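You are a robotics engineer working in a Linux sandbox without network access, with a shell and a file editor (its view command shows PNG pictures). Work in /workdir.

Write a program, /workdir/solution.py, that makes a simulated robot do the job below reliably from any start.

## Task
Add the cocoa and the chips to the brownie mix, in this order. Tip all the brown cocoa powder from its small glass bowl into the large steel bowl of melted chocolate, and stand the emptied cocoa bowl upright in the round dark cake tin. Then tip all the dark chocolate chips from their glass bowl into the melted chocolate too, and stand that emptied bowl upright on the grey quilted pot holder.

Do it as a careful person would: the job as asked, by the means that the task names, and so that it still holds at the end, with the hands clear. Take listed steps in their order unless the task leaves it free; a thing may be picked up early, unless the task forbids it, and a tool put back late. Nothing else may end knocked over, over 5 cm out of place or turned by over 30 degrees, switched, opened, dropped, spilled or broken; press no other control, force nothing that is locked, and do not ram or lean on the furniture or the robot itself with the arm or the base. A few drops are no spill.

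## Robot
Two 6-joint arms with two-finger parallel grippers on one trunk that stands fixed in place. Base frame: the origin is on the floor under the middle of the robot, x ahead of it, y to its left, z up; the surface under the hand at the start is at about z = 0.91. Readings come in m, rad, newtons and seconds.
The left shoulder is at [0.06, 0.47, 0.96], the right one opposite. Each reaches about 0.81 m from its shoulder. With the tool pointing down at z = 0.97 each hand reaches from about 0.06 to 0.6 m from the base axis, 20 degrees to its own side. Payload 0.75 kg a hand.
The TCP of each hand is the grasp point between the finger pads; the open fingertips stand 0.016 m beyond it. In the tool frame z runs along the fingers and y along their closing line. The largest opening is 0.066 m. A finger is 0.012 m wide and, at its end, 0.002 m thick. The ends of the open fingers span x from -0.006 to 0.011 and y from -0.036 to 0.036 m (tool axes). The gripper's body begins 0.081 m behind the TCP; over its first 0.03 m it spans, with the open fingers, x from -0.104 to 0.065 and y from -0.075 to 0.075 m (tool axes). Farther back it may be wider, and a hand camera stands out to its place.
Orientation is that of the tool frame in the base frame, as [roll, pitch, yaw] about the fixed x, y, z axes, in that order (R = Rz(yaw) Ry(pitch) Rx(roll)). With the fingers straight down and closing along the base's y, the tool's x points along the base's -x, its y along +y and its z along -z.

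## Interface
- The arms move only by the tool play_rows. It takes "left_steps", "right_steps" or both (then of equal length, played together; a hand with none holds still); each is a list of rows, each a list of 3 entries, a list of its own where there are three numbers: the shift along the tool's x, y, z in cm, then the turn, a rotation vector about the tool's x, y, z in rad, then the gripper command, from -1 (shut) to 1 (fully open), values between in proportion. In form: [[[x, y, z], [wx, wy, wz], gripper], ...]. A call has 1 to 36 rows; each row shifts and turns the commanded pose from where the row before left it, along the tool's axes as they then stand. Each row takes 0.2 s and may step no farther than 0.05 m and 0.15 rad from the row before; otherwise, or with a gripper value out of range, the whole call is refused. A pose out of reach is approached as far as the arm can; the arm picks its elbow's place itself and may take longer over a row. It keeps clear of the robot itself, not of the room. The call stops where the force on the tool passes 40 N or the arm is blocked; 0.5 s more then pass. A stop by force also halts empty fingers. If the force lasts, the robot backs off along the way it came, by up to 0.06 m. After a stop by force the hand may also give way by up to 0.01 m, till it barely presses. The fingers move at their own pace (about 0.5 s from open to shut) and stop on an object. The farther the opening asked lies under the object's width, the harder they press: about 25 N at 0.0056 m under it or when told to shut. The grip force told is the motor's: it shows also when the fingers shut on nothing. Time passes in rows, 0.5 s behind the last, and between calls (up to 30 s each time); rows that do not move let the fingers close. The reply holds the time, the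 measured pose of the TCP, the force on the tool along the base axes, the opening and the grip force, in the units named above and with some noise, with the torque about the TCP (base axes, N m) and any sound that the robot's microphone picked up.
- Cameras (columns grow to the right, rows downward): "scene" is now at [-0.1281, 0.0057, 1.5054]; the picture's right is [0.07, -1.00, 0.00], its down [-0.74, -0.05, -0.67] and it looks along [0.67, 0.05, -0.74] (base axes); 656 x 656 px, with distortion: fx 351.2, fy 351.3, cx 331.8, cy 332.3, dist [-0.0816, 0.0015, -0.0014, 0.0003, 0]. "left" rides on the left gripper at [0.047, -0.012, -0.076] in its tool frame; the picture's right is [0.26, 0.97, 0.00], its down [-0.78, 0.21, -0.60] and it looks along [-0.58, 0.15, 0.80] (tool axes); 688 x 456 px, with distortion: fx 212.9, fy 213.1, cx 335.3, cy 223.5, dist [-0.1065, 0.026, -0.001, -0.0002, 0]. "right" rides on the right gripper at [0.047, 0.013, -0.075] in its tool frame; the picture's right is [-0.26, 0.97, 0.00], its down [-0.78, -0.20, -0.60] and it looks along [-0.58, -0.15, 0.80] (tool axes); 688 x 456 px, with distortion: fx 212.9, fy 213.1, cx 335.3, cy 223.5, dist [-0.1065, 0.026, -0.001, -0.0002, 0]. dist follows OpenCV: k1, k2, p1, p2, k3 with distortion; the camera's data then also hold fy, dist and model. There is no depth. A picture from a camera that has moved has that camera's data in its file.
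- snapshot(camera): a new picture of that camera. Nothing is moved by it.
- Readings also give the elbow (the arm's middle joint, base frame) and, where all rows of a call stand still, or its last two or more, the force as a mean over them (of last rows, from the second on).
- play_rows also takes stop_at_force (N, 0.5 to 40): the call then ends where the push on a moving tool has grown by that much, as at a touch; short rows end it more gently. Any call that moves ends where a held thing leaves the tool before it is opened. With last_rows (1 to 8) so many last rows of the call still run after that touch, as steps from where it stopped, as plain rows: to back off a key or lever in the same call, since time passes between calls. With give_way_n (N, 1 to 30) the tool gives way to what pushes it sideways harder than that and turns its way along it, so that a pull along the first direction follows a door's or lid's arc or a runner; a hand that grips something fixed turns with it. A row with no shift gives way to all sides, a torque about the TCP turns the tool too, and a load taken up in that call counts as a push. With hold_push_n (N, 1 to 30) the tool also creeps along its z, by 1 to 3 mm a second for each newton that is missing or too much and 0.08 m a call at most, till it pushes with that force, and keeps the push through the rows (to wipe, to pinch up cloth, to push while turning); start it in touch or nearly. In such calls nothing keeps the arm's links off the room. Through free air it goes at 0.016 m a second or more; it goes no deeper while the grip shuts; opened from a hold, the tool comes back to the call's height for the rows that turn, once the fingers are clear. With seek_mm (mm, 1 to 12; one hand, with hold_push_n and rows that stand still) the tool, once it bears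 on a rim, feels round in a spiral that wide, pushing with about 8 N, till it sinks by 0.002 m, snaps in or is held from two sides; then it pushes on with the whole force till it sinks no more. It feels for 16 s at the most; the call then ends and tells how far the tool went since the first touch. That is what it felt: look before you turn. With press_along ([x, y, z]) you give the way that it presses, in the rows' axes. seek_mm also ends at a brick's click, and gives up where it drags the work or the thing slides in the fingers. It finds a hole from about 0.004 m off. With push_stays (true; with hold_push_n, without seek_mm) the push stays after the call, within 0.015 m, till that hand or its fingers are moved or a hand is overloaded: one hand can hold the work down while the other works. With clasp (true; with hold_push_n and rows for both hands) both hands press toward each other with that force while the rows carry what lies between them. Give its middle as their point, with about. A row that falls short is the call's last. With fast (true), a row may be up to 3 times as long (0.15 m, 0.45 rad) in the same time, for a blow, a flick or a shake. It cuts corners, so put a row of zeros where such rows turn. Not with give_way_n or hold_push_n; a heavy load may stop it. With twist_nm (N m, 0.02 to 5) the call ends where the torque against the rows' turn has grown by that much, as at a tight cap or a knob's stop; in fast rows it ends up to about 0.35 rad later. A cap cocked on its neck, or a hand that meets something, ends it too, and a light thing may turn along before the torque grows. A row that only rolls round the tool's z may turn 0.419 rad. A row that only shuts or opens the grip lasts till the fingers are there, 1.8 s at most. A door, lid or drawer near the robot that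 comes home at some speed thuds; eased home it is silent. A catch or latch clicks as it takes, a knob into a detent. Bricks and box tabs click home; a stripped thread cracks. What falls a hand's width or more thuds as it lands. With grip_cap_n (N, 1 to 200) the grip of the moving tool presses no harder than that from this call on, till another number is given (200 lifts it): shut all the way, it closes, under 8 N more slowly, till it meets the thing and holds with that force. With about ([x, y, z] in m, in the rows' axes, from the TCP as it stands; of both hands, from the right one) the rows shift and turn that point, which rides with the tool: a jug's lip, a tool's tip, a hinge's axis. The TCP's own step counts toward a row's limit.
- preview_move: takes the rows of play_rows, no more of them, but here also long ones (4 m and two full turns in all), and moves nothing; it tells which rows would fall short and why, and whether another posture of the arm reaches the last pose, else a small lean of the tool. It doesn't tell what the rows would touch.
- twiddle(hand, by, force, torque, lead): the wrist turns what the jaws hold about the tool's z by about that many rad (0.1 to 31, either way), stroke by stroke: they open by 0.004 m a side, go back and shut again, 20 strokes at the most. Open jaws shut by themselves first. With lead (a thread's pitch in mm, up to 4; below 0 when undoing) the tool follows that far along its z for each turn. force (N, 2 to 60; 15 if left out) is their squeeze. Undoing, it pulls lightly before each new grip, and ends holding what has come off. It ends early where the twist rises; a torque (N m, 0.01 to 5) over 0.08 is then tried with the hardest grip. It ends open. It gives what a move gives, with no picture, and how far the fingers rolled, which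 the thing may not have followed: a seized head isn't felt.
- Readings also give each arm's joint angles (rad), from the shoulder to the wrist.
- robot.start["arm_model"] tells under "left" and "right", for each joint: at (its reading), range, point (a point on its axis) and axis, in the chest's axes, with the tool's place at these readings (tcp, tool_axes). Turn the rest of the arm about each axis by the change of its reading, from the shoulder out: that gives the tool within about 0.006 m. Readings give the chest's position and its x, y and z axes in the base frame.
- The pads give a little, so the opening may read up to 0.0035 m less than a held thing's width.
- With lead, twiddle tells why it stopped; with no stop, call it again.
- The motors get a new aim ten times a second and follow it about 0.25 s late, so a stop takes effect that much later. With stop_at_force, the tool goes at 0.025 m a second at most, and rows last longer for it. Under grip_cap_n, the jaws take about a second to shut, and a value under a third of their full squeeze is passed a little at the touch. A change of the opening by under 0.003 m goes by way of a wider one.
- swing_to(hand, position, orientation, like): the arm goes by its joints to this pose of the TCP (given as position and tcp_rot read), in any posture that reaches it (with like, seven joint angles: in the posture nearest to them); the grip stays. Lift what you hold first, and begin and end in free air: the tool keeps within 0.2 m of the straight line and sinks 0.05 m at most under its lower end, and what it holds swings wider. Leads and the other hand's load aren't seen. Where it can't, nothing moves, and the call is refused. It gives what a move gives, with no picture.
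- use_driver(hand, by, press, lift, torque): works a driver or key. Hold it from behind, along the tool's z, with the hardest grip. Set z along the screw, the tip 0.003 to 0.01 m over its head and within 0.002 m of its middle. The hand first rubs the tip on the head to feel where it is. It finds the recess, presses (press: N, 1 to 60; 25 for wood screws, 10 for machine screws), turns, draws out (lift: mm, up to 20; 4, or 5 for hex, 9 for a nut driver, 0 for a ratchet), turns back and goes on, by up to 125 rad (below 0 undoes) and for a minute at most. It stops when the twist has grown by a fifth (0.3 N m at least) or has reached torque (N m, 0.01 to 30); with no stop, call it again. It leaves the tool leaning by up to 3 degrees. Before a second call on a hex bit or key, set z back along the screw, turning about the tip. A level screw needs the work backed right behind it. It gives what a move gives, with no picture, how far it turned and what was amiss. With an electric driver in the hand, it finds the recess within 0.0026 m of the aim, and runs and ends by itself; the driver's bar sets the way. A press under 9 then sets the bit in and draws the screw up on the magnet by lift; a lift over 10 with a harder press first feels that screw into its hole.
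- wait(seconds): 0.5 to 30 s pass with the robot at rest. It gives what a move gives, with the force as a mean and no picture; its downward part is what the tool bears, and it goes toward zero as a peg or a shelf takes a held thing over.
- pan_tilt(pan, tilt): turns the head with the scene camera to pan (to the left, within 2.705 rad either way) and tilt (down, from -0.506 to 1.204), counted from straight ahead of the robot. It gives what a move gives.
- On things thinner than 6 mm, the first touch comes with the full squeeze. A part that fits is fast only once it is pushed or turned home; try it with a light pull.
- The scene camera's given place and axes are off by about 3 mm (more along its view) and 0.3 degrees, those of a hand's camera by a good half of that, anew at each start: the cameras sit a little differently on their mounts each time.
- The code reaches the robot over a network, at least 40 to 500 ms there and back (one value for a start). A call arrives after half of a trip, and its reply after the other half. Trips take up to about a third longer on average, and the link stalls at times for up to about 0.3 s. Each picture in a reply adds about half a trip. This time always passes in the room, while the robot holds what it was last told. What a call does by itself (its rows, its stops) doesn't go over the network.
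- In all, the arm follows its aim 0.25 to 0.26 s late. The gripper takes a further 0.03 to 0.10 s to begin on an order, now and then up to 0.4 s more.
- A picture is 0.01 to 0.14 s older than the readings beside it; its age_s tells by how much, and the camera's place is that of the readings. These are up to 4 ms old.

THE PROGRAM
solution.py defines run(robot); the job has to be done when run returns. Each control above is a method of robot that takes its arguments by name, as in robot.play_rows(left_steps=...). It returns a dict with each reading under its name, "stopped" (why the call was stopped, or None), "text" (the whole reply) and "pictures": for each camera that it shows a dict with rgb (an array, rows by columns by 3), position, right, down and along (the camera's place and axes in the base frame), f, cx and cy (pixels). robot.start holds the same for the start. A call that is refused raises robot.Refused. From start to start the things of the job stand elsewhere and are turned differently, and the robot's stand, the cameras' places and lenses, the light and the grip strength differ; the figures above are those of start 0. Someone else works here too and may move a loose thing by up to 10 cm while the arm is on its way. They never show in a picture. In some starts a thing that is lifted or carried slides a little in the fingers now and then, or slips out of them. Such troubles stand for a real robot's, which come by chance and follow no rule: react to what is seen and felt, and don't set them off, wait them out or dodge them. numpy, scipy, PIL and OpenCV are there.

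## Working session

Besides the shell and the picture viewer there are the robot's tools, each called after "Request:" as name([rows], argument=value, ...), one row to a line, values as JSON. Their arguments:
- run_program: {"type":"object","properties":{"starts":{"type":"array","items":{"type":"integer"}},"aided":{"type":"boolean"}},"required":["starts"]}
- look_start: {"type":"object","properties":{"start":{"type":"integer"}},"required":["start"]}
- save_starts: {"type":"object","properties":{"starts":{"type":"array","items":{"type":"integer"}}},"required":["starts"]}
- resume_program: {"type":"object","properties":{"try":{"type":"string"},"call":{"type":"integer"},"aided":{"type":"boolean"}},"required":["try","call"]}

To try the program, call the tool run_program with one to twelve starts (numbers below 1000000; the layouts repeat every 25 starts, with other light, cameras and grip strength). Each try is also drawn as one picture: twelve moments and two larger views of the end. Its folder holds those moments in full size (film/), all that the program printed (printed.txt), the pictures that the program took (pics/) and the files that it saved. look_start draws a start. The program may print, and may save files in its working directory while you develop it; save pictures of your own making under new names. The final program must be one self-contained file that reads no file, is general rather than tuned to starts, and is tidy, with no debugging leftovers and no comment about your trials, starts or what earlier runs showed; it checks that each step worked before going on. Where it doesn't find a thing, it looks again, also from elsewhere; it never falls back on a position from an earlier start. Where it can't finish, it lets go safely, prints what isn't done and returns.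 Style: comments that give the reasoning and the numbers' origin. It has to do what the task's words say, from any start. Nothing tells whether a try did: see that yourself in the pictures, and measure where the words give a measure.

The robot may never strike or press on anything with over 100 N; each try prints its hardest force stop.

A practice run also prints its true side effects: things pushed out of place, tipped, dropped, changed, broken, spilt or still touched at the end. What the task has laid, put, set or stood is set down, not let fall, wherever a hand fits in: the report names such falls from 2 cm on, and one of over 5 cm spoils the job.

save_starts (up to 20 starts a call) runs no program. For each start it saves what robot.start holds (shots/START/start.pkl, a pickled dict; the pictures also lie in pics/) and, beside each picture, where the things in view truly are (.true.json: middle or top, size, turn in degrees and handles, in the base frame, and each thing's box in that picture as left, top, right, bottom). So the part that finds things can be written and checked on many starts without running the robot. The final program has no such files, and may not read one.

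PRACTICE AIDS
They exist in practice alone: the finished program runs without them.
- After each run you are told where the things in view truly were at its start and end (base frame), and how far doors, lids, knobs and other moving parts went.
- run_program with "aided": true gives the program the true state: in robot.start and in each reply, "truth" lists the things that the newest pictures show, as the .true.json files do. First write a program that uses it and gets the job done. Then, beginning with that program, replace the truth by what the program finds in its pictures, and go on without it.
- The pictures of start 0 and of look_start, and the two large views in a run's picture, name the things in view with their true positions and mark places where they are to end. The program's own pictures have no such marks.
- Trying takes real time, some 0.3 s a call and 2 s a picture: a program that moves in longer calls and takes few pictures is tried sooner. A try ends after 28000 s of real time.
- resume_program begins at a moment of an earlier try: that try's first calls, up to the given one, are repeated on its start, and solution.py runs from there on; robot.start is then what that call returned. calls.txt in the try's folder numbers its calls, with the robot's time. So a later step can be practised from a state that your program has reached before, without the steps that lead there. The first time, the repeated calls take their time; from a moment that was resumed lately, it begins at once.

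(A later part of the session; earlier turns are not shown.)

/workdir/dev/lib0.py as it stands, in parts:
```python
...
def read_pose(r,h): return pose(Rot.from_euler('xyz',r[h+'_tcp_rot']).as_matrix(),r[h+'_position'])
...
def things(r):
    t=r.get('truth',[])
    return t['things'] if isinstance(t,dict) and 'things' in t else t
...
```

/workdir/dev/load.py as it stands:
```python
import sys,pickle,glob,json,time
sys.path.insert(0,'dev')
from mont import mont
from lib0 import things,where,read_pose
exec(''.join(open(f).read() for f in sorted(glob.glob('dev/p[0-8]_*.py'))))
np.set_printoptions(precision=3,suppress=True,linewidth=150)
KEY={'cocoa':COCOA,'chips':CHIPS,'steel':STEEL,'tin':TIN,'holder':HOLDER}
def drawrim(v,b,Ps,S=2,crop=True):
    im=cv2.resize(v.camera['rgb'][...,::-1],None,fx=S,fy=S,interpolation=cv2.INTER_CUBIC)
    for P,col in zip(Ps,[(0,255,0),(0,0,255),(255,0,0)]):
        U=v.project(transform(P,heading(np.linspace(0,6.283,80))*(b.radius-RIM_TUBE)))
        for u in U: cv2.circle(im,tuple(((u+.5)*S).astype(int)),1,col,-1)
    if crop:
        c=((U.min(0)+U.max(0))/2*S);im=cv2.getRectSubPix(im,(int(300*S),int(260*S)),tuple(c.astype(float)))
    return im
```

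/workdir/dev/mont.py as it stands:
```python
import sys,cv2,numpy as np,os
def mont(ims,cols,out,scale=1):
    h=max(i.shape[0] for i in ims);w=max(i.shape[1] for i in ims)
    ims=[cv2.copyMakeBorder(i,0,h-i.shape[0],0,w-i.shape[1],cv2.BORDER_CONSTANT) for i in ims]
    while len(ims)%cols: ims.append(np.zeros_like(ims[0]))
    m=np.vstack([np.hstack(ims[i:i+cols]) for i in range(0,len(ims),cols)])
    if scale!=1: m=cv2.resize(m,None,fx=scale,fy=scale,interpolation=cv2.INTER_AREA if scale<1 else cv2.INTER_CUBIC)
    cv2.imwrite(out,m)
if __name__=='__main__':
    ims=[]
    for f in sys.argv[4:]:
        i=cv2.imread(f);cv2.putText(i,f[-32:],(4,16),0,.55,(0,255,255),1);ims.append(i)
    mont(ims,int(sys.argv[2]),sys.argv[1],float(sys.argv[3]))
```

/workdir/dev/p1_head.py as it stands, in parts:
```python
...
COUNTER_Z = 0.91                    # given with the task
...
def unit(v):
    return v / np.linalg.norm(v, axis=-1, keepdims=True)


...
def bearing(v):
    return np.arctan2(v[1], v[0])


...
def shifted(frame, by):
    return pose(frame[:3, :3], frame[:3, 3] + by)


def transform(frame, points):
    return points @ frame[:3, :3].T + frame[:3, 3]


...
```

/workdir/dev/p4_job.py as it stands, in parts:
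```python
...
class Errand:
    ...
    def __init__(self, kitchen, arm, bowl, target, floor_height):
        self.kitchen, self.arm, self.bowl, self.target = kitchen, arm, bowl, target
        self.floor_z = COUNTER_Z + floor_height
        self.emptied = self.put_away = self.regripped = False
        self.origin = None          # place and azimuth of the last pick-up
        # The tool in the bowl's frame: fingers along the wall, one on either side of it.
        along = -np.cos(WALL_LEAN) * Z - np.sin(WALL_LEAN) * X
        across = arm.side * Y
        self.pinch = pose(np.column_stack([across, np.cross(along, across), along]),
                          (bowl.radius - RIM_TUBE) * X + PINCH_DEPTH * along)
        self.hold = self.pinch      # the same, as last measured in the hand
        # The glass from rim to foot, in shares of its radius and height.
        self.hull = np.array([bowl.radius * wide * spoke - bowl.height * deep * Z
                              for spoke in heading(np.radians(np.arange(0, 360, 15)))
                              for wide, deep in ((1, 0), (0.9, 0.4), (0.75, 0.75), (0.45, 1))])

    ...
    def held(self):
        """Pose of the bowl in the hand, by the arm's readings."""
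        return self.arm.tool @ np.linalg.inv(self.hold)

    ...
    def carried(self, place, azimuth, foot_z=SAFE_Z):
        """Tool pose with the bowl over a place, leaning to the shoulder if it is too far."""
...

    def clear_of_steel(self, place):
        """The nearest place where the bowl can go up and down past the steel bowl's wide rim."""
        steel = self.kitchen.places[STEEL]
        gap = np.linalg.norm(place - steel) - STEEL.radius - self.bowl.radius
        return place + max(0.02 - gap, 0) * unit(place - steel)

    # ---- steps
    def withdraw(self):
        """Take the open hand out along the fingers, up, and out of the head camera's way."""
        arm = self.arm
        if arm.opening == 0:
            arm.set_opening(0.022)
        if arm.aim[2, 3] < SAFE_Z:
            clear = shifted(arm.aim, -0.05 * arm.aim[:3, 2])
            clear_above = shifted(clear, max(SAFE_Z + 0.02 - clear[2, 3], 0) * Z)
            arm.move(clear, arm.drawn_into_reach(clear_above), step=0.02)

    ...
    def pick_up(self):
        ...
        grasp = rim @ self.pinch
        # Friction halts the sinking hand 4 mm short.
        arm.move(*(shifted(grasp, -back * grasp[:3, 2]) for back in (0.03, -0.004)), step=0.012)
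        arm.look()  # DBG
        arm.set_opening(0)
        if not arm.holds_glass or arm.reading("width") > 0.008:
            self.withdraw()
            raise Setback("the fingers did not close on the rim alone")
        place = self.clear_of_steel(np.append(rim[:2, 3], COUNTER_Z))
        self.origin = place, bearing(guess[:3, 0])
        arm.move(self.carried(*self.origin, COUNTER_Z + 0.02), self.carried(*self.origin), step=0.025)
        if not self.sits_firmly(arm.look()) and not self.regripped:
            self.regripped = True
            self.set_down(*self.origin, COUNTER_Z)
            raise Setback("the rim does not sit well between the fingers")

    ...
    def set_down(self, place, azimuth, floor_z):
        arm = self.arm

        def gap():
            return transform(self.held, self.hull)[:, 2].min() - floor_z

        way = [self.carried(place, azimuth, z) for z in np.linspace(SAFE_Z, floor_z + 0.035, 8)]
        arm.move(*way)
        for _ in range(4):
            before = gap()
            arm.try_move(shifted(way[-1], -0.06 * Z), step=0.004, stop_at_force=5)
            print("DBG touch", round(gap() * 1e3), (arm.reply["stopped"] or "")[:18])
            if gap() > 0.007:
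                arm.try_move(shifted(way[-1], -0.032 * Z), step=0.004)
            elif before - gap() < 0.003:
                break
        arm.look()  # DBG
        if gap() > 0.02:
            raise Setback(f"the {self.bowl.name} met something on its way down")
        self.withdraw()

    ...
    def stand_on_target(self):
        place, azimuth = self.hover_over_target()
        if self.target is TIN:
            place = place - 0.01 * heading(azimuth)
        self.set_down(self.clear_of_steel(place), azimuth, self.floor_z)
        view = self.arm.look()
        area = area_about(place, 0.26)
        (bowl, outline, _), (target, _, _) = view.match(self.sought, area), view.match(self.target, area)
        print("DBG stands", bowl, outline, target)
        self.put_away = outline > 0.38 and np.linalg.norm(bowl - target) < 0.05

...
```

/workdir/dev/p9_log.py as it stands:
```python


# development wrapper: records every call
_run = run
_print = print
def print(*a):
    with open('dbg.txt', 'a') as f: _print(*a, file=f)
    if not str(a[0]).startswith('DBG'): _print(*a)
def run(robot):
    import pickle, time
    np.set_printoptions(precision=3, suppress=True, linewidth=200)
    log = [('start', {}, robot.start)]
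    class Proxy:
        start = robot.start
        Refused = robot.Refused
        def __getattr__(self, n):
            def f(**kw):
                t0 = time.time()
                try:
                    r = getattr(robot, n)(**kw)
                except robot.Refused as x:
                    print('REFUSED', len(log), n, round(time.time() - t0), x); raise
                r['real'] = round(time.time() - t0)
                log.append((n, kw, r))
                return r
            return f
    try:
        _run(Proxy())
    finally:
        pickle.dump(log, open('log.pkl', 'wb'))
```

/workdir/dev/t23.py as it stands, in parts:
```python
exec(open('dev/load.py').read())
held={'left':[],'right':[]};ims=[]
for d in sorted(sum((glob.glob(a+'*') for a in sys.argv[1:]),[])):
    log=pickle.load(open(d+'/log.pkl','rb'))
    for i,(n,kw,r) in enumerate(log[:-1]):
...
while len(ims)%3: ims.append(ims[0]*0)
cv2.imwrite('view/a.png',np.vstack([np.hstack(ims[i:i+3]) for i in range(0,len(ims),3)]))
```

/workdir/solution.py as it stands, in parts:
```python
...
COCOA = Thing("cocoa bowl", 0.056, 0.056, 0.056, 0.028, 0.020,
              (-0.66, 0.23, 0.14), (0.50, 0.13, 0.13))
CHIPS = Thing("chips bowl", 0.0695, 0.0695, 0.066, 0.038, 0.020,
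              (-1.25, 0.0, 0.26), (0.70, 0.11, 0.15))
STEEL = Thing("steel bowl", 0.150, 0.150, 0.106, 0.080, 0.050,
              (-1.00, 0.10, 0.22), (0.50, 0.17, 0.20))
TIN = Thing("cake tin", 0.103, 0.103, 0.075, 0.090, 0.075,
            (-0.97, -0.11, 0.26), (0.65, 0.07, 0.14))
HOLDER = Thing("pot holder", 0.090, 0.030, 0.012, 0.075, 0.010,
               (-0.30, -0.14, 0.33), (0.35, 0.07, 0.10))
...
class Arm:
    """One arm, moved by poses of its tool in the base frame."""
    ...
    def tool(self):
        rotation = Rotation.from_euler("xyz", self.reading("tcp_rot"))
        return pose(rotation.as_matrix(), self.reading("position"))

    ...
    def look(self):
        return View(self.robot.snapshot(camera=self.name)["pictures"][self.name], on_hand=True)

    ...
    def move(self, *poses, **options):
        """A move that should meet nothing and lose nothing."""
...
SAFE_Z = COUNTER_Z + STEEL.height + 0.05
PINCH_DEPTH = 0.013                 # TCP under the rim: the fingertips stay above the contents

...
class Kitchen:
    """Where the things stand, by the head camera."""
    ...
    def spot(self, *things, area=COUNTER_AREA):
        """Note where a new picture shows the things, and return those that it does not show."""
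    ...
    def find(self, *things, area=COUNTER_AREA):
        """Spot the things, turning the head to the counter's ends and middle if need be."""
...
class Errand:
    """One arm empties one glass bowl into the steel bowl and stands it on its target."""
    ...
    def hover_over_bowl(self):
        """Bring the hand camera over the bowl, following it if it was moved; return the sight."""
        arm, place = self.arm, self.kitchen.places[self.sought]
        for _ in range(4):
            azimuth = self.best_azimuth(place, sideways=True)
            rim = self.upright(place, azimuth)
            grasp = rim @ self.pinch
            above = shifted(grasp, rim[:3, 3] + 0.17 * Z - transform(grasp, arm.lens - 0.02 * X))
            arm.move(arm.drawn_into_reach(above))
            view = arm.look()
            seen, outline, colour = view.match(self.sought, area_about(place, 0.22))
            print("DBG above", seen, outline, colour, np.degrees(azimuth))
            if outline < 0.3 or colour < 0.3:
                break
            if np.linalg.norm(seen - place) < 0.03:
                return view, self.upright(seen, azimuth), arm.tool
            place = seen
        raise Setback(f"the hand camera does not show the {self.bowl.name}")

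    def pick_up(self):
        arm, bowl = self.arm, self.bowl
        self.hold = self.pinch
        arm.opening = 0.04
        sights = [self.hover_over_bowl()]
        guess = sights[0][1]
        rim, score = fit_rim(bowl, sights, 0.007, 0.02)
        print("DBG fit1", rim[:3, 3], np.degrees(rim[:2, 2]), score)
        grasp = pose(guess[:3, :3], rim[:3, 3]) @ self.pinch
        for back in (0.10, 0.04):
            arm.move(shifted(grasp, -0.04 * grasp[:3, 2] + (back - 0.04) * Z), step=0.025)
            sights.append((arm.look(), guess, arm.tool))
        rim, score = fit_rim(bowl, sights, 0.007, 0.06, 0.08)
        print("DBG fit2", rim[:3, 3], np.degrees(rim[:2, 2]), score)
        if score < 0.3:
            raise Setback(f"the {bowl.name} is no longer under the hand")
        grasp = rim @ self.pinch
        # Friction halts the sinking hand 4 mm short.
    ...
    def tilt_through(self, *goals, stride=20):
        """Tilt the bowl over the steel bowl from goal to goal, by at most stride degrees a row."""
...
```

```bash
cd /workdir && python3 -c "
M=eval(open('dev/model.txt').read());print(M.keys(),M.get('pictures'))"
cat > dev/r_left.py <<'E'

def run(robot):
    robot.start={**robot.wait(seconds=.5),**MODEL}
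    kitchen = Kitchen(robot)
    e=Errand(kitchen, Arm(robot, "left"), CHIPS, HOLDER, HOLDER.height)
    kitchen.spot(STEEL); kitchen.places[TIN]=np.array([.6,-.26,.91])
    try:
        e.regripped = True
        e.arm.move(e.arm.home)
        kitchen.find(STEEL, e.target, e.bowl)
        e.pick_up()
        e.tilt_through(55)
    except Setback as s:
        print("Setback", s)
        e.arm.look()
    robot.snapshot(camera='scene')
E
(cat dev/p[0-8]_*.py; echo -n "MODEL="; cat dev/model.txt; cat dev/r_left.py dev/p9_log.py) | sed 's/for back in (0.10, 0.04):/for back in (0.04,):/' > solution.py; python3 -c "import ast;ast.parse(open('solution.py').read())"
```

```text
Traceback (most recent call last):
  File "<string>", line 2, in <module>
    M=eval(open('dev/model.txt').read());print(M.keys(),M.get('pictures'))
  File "<string>", line 1, in <module>
NameError: name 'np' is not defined
```

Request:
resume_program(try="019_start38", call=30, aided=true)

```text
start 38: the program ran to its end; ended at 72 s after 16 calls; force stops 0; side effects: chips bowl was dropped, not set down; picture: runs/024_start38/film.png
truly, at the start (base frame, m): small glass bowl of cocoa middle [0.35, -0.278, 0.938], turned 51.0 degrees; large steel mixing bowl middle [0.49, 0.0, 0.963], turned -90.0 degrees; cake tin top [0.58, -0.26, 0.914], turned -90.0 degrees; glass bowl of chocolate chips middle [0.357, 0.301, 0.943], turned -48.0 degrees; pot holder middle [0.58, 0.27, 0.916], turned -90.0 degrees; cake tin middle [0.58, -0.26, 0.947], turned -90.0 degrees
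truly, at the end (base frame, m): small glass bowl of cocoa middle [0.6, -0.269, 0.942], turned 26.0 degrees; large steel mixing bowl middle [0.49, 0.0, 0.963], turned -90.0 degrees; cake tin top [0.58, -0.26, 0.914], turned -90.0 degrees; glass bowl of chocolate chips middle [0.47, 0.0, 0.947], turned 28.0 degrees; pot holder middle [0.58, 0.27, 0.916], turned -90.0 degrees; cake tin middle [0.58, -0.26, 0.947], turned -90.0 degrees
truly, parts that move: top right bench unit drawer slides from 0 (shut) to 475 (open) mm: 0 at the start, 0 to 0 on the way, 0 at the end; top left bench unit drawer slides from 0 (shut) to 475 (open) mm: 0 at the start, 0 to 0 on the way, 0 at the end; second left bench unit drawer slides from 0 (shut) to 475 (open) mm: 0 at the start, 0 to 0 on the way, 0 at the end
Setback the bowl slipped out of the fingers
```

```bash
cd /workdir; python3 dev/show.py runs/024_start38 | cut -c1-220; cat runs/024_start38/dbg.txt
```

```text
0 start {} [0.6, -0.269, 0.942] tilt 0
1 wait {'seconds': 0.5} [0.6, -0.269, 0.942] tilt 0
2 snapshot {'camera': 'scene'} [0.6, -0.269, 0.942] tilt 0
3 l 11r dt 53.8 [0.3   0.47  1.158] e[-0.  0.  0.] F[-0.5, 0.0, -1.0] w0.0661
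4 snapshot {'camera': 'scene'} [0.357, 0.301, 0.943] tilt 0
5 l 9r dt 4.0 [0.337 0.266 1.075] e[-1.  4. -0.] F[-7.9, 4.9, -5.0] w0.0399
6 snapshot {'camera': 'left'} [0.357, 0.301, 0.943] tilt 0
7 l 6r dt 2.4 [0.331 0.368 0.997] e[ 0. -1. -3.] F[12.2, -3.2, 3.9] w0.0399
8 snapshot {'camera': 'left'} [0.357, 0.301, 0.943] tilt 0
9 l 5r dt 3.3 [0.343 0.361 0.956] e[2. 2. 4.] F[2.9, -0.1, 7.4] w0.0399
10 snapshot {'camera': 'left'} [0.357, 0.301, 0.943] tilt 0
11 l 3r dt 1.7 [0.342 0.359 0.955] e[1. 1. 3.] F[2.4, -0.9, 6.6] w0.004
12 l 8r dt 2.3 [0.344 0.362 1.108] e[  1.   1. -10.] F[-5.4, 2.1, -15.1] w0.0038
13 snapshot {'camera': 'left'} [0.365, 0.3, 1.065] tilt 4
14 l 16r dt 4.2 [0.353 0.006 1.138] e[-23.  15. -19.] F[15.4, -17.1, 9.5] w0.0 stopped in row 16 (left hand): the held thing left the tool; the commastopped in row 16 (left hand)=the held thing left the tool; the command
15 snapshot {'camera': 'left'} [0.47, 0.0, 0.947] tilt 0
16 snapshot {'camera': 'scene'} [0.47, 0.0, 0.947] tilt 0
DBG spot steel bowl [0.49 0.   0.91] 0.85 1.0
DBG spot steel bowl [0.49 0.   0.91] 0.85 1.0
DBG spot pot holder [0.568 0.27  0.91 ] 0.72 1.0
DBG spot chips bowl [0.354 0.3   0.91 ] 0.57 0.9
DBG above [0.356 0.298 0.91 ] 0.5690010190010071 0.71644443 107.95370796471218
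DBG fit1 [0.354 0.298 0.974] [0.212 0.181] 0.5421426
DBG fit2 [0.363 0.301 0.973] [-3.018  3.321] 0.45045424
DBG hold 0.24 slide 15 depth 8
Setback the bowl slipped out of the fingers
```

View /workdir/runs/024_start38/film.png

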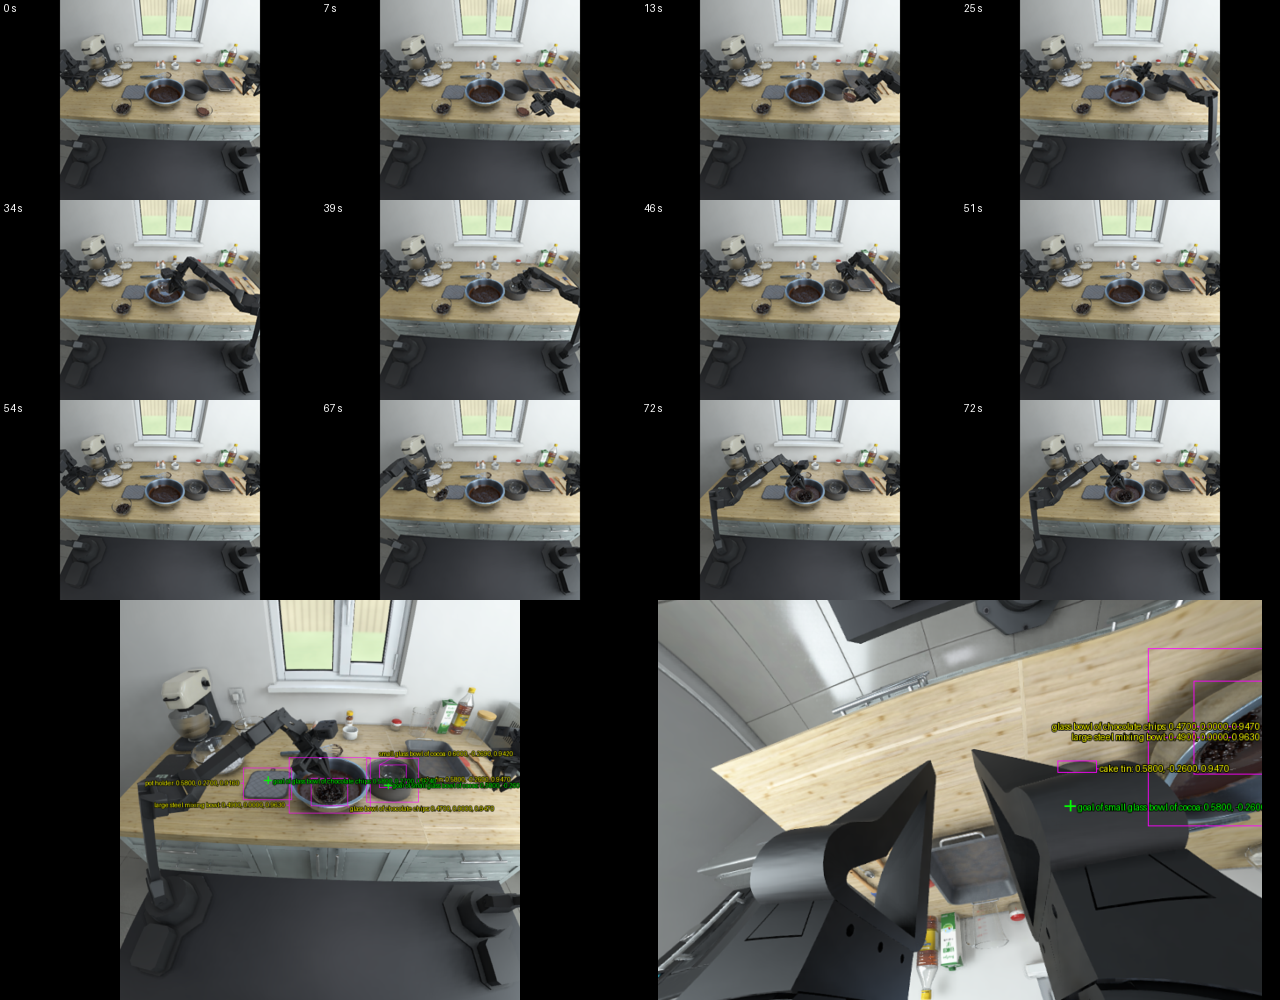

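```bash
cd /workdir && cat > dev/t33.py <<'E'
exec(open('dev/load.py').read())
ims=[]
for a in sys.argv[1:]:
    d,i=a.split(':');r=pickle.load(open('runs/'+d+'/log.pkl','rb'))[int(i)][2]
    h,p=list(r['pictures'].items())[0]
    im=p['rgb'][...,::-1]; im=im[40:340,250:600] if h=='left' else im[40:340,90:440]
    im=cv2.resize(im,None,fx=1.5,fy=1.5,interpolation=cv2.INTER_CUBIC);cv2.putText(im,a,(5,20),0,.6,(0,255,255),2);ims.append(im)
while len(ims)%3: ims.append(ims[0]*0)
cv2.imwrite('view/a.png',np.vstack([np.hstack(ims[i:i+3]) for i in range(0,len(ims),3)]))
E
python3 dev/t33.py 024_start38:10 024_start38:13 019_start38:37 022_start38:39 022_start38:42 019_start44:37; cat dev/t23.py
```

```text
exec(open('dev/load.py').read())
held={'left':[],'right':[]};ims=[]
for d in sorted(sum((glob.glob(a+'*') for a in sys.argv[1:]),[])):
    log=pickle.load(open(d+'/log.pkl','rb'))
    for i,(n,kw,r) in enumerate(log[:-1]):
        if n!='play_rows': continue
        h='left' if 'left_steps' in kw else 'right';rows=kw[h+'_steps']
        if len(rows)>=3 and rows[0][2]==-1 and not np.any([x[0] for x in rows]) and .001<r[h+'_width']<.008:
            nx=log[i+1][2]
            if nx[h+'_width']>.0012: held[h].append((r[h+'_grip_force'],r[h+'_width']*1e3))
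            else:
                print(d[5:],h,'LOST grip',r[h+'_grip_force'],'width',r[h+'_width'],log[i+1][2].get('heard'),log[i+2][2].get('heard'))
                if log[i-1][0]=='snapshot':
                    im=log[i-1][2]['pictures'][h]['rgb'][:300,94:594,::-1].copy();cv2.putText(im,d[9:],(5,25),0,.7,(0,255,255),2);ims.append(im)
for h in held: print(h,'held',len(held[h]),np.percentile(held[h],[0,25,50,75,100],axis=0).T)
while len(ims)%3: ims.append(ims[0]*0)
cv2.imwrite('view/a.png',np.vstack([np.hstack(ims[i:i+3]) for i in range(0,len(ims),3)]))
```

View /workdir/view/a.png

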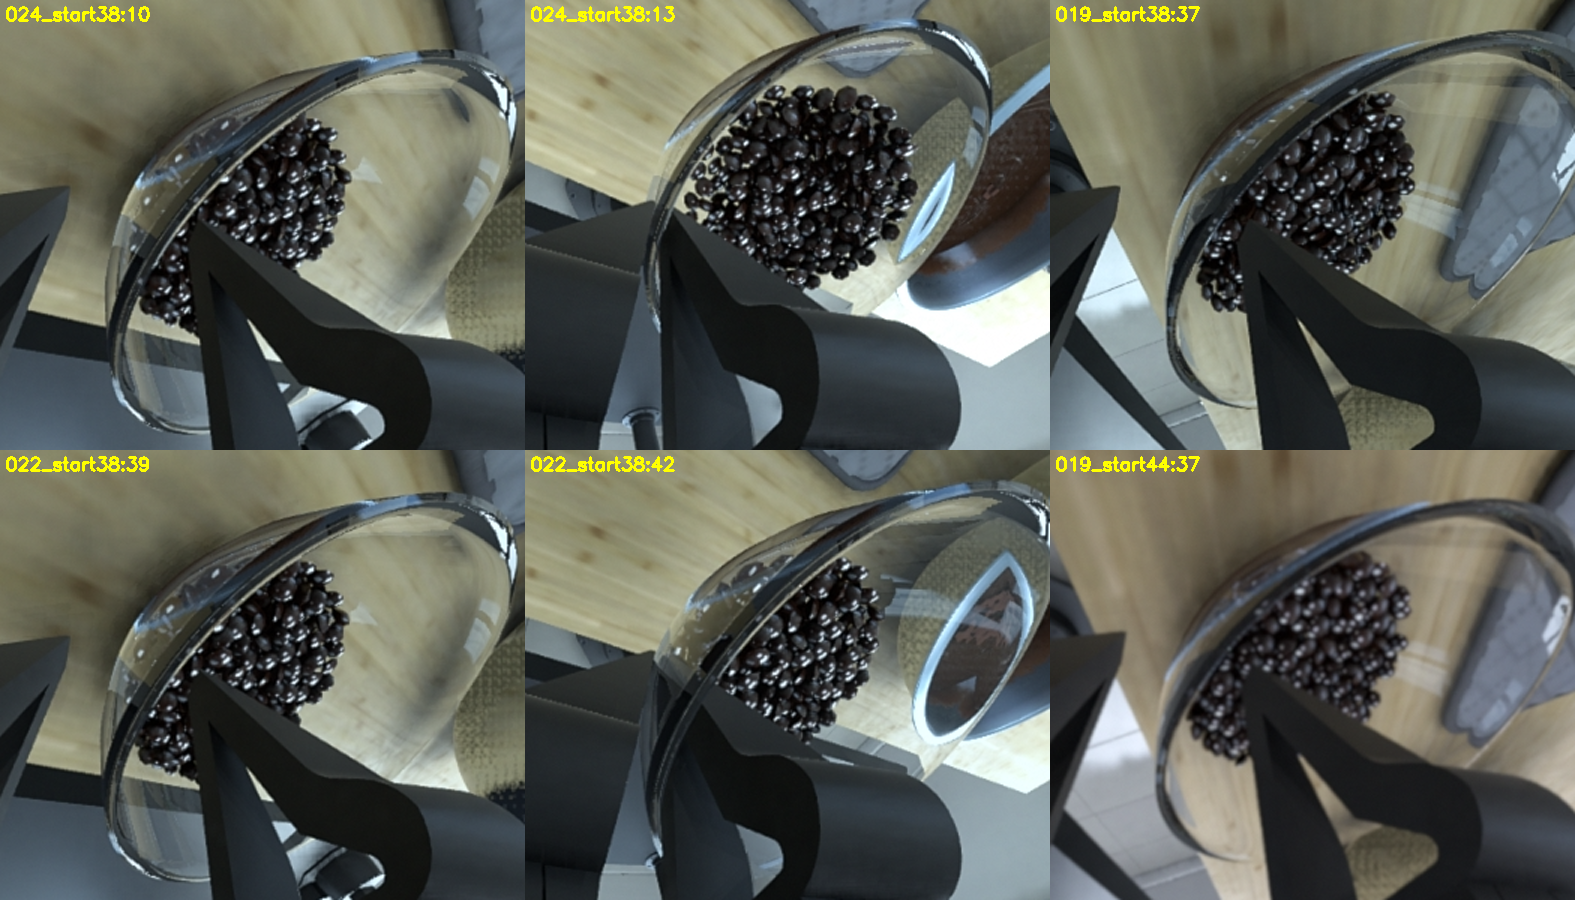

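```bash
cd /workdir && cat > dev/t34.py <<'E'
exec(open('dev/load.py').read())
A=[]
for d in sorted(sum((glob.glob(a+'*/log.pkl') for a in sys.argv[1:]),[])):
    log=pickle.load(open(d,'rb'))
    last={h:log[0][2] for h in('left','right')};seq={'left':[],'right':[]}
    for i,(n,kw,r) in enumerate(log):
        if n=='play_rows':
            h='left' if 'left_steps' in kw else 'right';last[h]=r;continue
        if n!='snapshot' or kw['camera']=='scene': continue
        h=kw['camera']
        if not .0012<last[h].get(h+'_width',1)<.009: continue
        for o in things(r):
            if ('cocoa' if h=='right' else 'chips') in o['name']:
                c=transform(np.linalg.inv(read_pose(last[h],h)),np.array(o['centre']))*1e3
                seq[h].append((i,c[2]));A.append((h,c[2]))
    for h in seq:
        z=[x[1] for x in seq[h]]
        if z and max(z)>(49 if h=='left' else 40): print(d[5:-8],h,' '.join('%d:%.0f'%x for x in seq[h]))
for h in('left','right'): print(h,np.percentile([z for k,z in A if k==h],[1,10,50,90,99]))
E
python3 dev/t34.py runs/00[7-9] runs/01 runs/02
```

```text
007_start10 right 10:38 13:45 16:44 19:38 25:38
018_start26 right 10:28 18:20 22:34 24:39 26:54 52:28 54:29 58:35
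019_start39 left 51:59 59:55 103:58 105:59 115:57
023_start41 right 13:50 15:53 21:28
024_start38 left 13:57
left [15.812 26.095 35.039 41.015 58.504]
right [11.864 19.806 27.569 35.901 49.798]
```

```bash
cd /workdir && sed -i 's/        e.tilt_through(55)/        e.arm.look()/' dev/r_left.py
(cat dev/p[0-8]_*.py; echo -n "MODEL="; cat dev/model.txt; cat dev/r_left.py dev/p9_log.py) | sed 's/for back in (0.10, 0.04):/for back in (0.05,):/; s/^PINCH_DEPTH = 0.013/PINCH_DEPTH = 0.025/; s/sideways=True/sideways=False/' > solution.py
```

```text
(no output)
```

Request:
resume_program(try="019_start38", call=30, aided=true)

```text
start 38: the program ran to its end; ended at 68 s after 15 calls; force stops 0; side effects: chips bowl is still touched; picture: runs/025_start38/film.png
truly, at the start (base frame, m): small glass bowl of cocoa middle [0.35, -0.278, 0.938], turned 51.0 degrees; large steel mixing bowl middle [0.49, 0.0, 0.963], turned -90.0 degrees; cake tin top [0.58, -0.26, 0.914], turned -90.0 degrees; glass bowl of chocolate chips middle [0.357, 0.301, 0.943], turned -48.0 degrees; pot holder middle [0.58, 0.27, 0.916], turned -90.0 degrees; cake tin middle [0.58, -0.26, 0.947], turned -90.0 degrees
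truly, at the end (base frame, m): small glass bowl of cocoa middle [0.6, -0.269, 0.942], turned 26.0 degrees; large steel mixing bowl middle [0.49, 0.0, 0.963], turned -90.0 degrees; cake tin top [0.58, -0.26, 0.914], turned -90.0 degrees; glass bowl of chocolate chips middle [0.358, 0.306, 1.086], turned -47.0 degrees; pot holder middle [0.58, 0.27, 0.916], turned -90.0 degrees; cake tin middle [0.58, -0.26, 0.947], turned -90.0 degrees
truly, parts that move: top left bench unit drawer slides from 0 (shut) to 475 (open) mm: 0 at the start, 0 to 0 on the way, 0 at the end
```

```bash
cd /workdir; python3 dev/show.py runs/025_start38 7 15| cut -c1-220; tail -3 runs/025_start38/dbg.txt; sed -i 's/if z and max(z)>(49 if h==.left. else 40)/if z and (len(sys.argv)==2 or max(z)>(49 if h=="left" else 40))/' dev/t34.py; python3 dev/t34.py runs/025 2>&1 | head -1; python3 dev/t33.py 025_start38:8 025_start38:10 025_start38:13
```

```text
7 l 6r dt 2.4 [0.292 0.331 0.997] e[-0. -1. -3.] F[8.4, -7.3, 4.6] w0.0399
8 snapshot {'camera': 'left'} [0.357, 0.301, 0.943] tilt 0
9 l 6r dt 3.6 [0.306 0.333 0.949] e[1. 3. 5.] F[2.0, -0.4, 8.5] w0.0399
10 snapshot {'camera': 'left'} [0.357, 0.301, 0.943] tilt 0
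11 l 3r dt 1.7 [0.306 0.331 0.948] e[1. 1. 4.] F[0.0, 0.3, 5.8] w0.0042
12 l 8r dt 2.3 [0.305 0.334 1.095] e[  0.  -0. -11.] F[-1.7, 3.4, -14.7] w0.0039
13 snapshot {'camera': 'left'} [0.358, 0.306, 1.085] tilt 7
14 snapshot {'camera': 'left'} [0.358, 0.306, 1.086] tilt 7
15 snapshot {'camera': 'scene'} [0.358, 0.306, 1.086] tilt 7
DBG fit1 [0.354 0.296 0.975] [ 0.707 -1.426] 0.5479902
DBG fit2 [0.358 0.304 0.974] [0.597 4.683] 0.489486
DBG hold 0.44 slide 8 depth 24
025_start38 left 13:24 14:23
```

View /workdir/view/a.png

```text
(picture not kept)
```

```bash
cd /workdir; ls runs | tail -4; python3 - <<'E'
import pickle
for d in ('019_start38','024_start38','025_start38'):
    log=pickle.load(open('runs/'+d+'/log.pkl','rb'))
    print(d,[(i,round(r['t'],1),r['left_width'],r['left_grip_force']) for i,(n,k,r) in enumerate(log) if n=='play_rows' and 'left_steps' in k][:8])
E
grep -n "PINCH_DEPTH\|sideways\|for back in" dev/p4_job.py
```

```text
023_start44
023_start8
024_start38
025_start38
019_start38 [(32, 54.6, 0.0401, 0.0), (34, 57.2, 0.0401, 0.0), (36, 59.4, 0.0401, 0.0), (38, 61.0, 0.0036, 33.3), (39, 63.0, 0.0, 25.5), (40, 64.5, 0.022, 0.1), (41, 68.0, 0.022, 0.0), (43, 73.8, 0.0397, 0.0)]
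024_start38 [(3, 53.8, 0.0661, 0.0), (5, 57.8, 0.0399, 0.0), (7, 60.2, 0.0399, 0.1), (9, 63.5, 0.0399, 0.0), (11, 65.2, 0.004, 32.6), (12, 67.5, 0.0038, 32.6), (14, 71.7, 0.0, 25.8)]
025_start38 [(3, 53.7, 0.0661, 0.0), (5, 57.5, 0.0399, 0.0), (7, 59.9, 0.0399, 0.1), (9, 63.5, 0.0399, 0.1), (11, 65.2, 0.0042, 32.6), (12, 67.5, 0.0039, 32.6)]
6:PINCH_DEPTH = 0.013                 # TCP under the rim: the fingertips stay above the contents
9:# round the rim from the fingers to the lowest spot: pouring sideways reaches farthest, and
66:                          (bowl.radius - RIM_TUBE) * X + PINCH_DEPTH * along)
123:    def best_azimuth(self, foot, sideways=False):
126:        A bowl that slips out swings and rolls towards the pinched side. Held sideways, it
139:            frontal = max(-np.cos(nearest + swing), 0) if sideways else 0
167:            azimuth = self.best_azimuth(place, sideways=True)
191:        for back in (0.10, 0.04):
200:        arm.move(*(shifted(grasp, -back * grasp[:3, 2]) for back in (0.03, -0.004)), step=0.012)
```

```bash
cd /workdir && cat > dev/mkr.sh <<'E'
# usage: mkr.sh hand depth
(cat dev/p[0-8]_*.py; echo -n "MODEL="; cat dev/model.txt; cat dev/r_left.py dev/p9_log.py) | sed "s/for back in (0.10, 0.04):/for back in (PINCH_DEPTH+0.027,):/; s/^PINCH_DEPTH = 0.013/PINCH_DEPTH = $2/; s/sideways=True/sideways=False/" > solution.py
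if [ $1 = right ]; then sed -i 's/e=Errand(kitchen, Arm(robot, "left"), CHIPS, HOLDER, HOLDER.height)/e=Errand(kitchen, Arm(robot, "right"), COCOA, TIN, .004)/' solution.py; fi
E
sh dev/mkr.sh left 0.013
```

```text
(no output)
```

Request:
resume_program(try="019_start38", call=30, aided=true)

```text
start 38: the program ran to its end; ended at 68 s after 15 calls; force stops 0; side effects: chips bowl is still touched; picture: runs/026_start38/film.png
truly, at the start (base frame, m): small glass bowl of cocoa middle [0.35, -0.278, 0.938], turned 51.0 degrees; large steel mixing bowl middle [0.49, 0.0, 0.963], turned -90.0 degrees; cake tin top [0.58, -0.26, 0.914], turned -90.0 degrees; glass bowl of chocolate chips middle [0.357, 0.301, 0.943], turned -48.0 degrees; pot holder middle [0.58, 0.27, 0.916], turned -90.0 degrees; cake tin middle [0.58, -0.26, 0.947], turned -90.0 degrees
truly, at the end (base frame, m): small glass bowl of cocoa middle [0.6, -0.269, 0.942], turned 26.0 degrees; large steel mixing bowl middle [0.49, 0.0, 0.963], turned -90.0 degrees; cake tin top [0.58, -0.26, 0.914], turned -90.0 degrees; glass bowl of chocolate chips middle [0.358, 0.306, 1.09], turned -46.0 degrees; pot holder middle [0.58, 0.27, 0.916], turned -90.0 degrees; cake tin middle [0.58, -0.26, 0.947], turned -90.0 degrees
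truly, parts that move: top left bench unit drawer slides from 0 (shut) to 475 (open) mm: 0 at the start, 0 to 0 on the way, 0 at the end
```

```bash
cd /workdir && python3 - <<'E'
p='dev/p4_job.py';s=open(p).read()
def rep(a,b):
    global s
    assert s.count(a)==1,a
    s=s.replace(a,b)
rep("PINCH_DEPTH = 0.013                 # TCP under the rim: the fingertips stay above the contents\n",
"""# The TCP over the bowl's foot. The fingertips, 16 mm beyond it, end just above the contents:
# the deeper the pinch, the farther the bowl can slide in it and still be held.
PINCH_HEIGHT = 0.039
""")
rep("""        across = arm.side * Y
""","""        across = arm.side * Y
        self.depth = bowl.height - PINCH_HEIGHT
""")
rep("PINCH_DEPTH * along","self.depth * along")
rep("""        for back in (0.10, 0.04):
            arm.move(shifted(grasp, -0.04 * grasp[:3, 2] + (back - 0.04) * Z), step=0.025)
            sights.append((arm.look(), guess, arm.tool))
""","""        arm.move(*(backed(grasp, self.depth + back) for back in (0.067, 0.027)), step=0.025)
        sights.append((arm.look(), guess, arm.tool))
""")
rep("""        arm.move(*(shifted(grasp, -back * grasp[:3, 2]) for back in (0.03, -0.004)), step=0.012)
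""","""        arm.move(backed(grasp, self.depth + 0.017), backed(grasp, -0.004), step=0.012)
""")
rep("clear = shifted(arm.aim, -0.05 * arm.aim[:3, 2])","clear = backed(arm.aim, self.depth + 0.037)")
rep("frontal = max(-np.cos(nearest + swing), 0) if sideways else 0","frontal = max(-np.cos(nearest + swing) - 0.7, 0) if sideways else 0")
rep('''    def clear_of_steel(self, place):
        """The nearest place where the bowl can go up and down past the steel bowl's wide rim."""
        steel = self.kitchen.places[STEEL]
        gap = np.linalg.norm(place - steel) - STEEL.radius - self.bowl.radius
        return place + max(0.02 - gap, 0) * unit(place - steel)
''','''    def clear_of(self, place, *things):
        """The nearest place where the bowl can go up and down 20 mm clear of the things' rims."""
        for thing in things:
            away = place - self.kitchen.places[thing]
            gap = np.linalg.norm(away) - thing.radius - self.bowl.radius
            place = place + max(0.02 - gap, 0) * unit(away)
        return place
''')
rep("""        place = self.clear_of_steel(np.append(rim[:2, 3], COUNTER_Z))
        self.origin = place, bearing(guess[:3, 0])
        arm.move(self.carried(*self.origin, COUNTER_Z + 0.02), self.carried(*self.origin), step=0.025)
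""","""        place = self.clear_of(np.append(rim[:2, 3], COUNTER_Z), STEEL)
        azimuth = bearing(guess[:3, 0])
        self.origin = place, azimuth
        inland = self.clear_of(place + 0.07 * X, TIN, STEEL, TIN, STEEL)
        arm.move(self.carried(place, azimuth, COUNTER_Z + 0.02), self.carried(inland, azimuth),
                 step=0.025)
""")
rep("self.set_down(self.clear_of_steel(place), azimuth","self.set_down(self.clear_of(place, STEEL), azimuth")
rep("        arm.move(*way)\n","        arm.move(*way)\n")
open(p,'w').write(s)
p='dev/p1_head.py';s=open(p).read()
rep('''def transform(frame, points):''','''def backed(tool, by):
    """The tool drawn back along its fingers."""
    return shifted(tool, -by * tool[:3, 2])


def transform(frame, points):''')
open(p,'w').write(s)
E
grep -n "clear_of_steel\|PINCH_DEPTH" dev/*.py | grep -v "^dev/t\|^dev/[a-oq-s]" ; cat dev/p[0-9]_*.py > solution.py; python3 -c "import solution"
```

```text
(no output)
```

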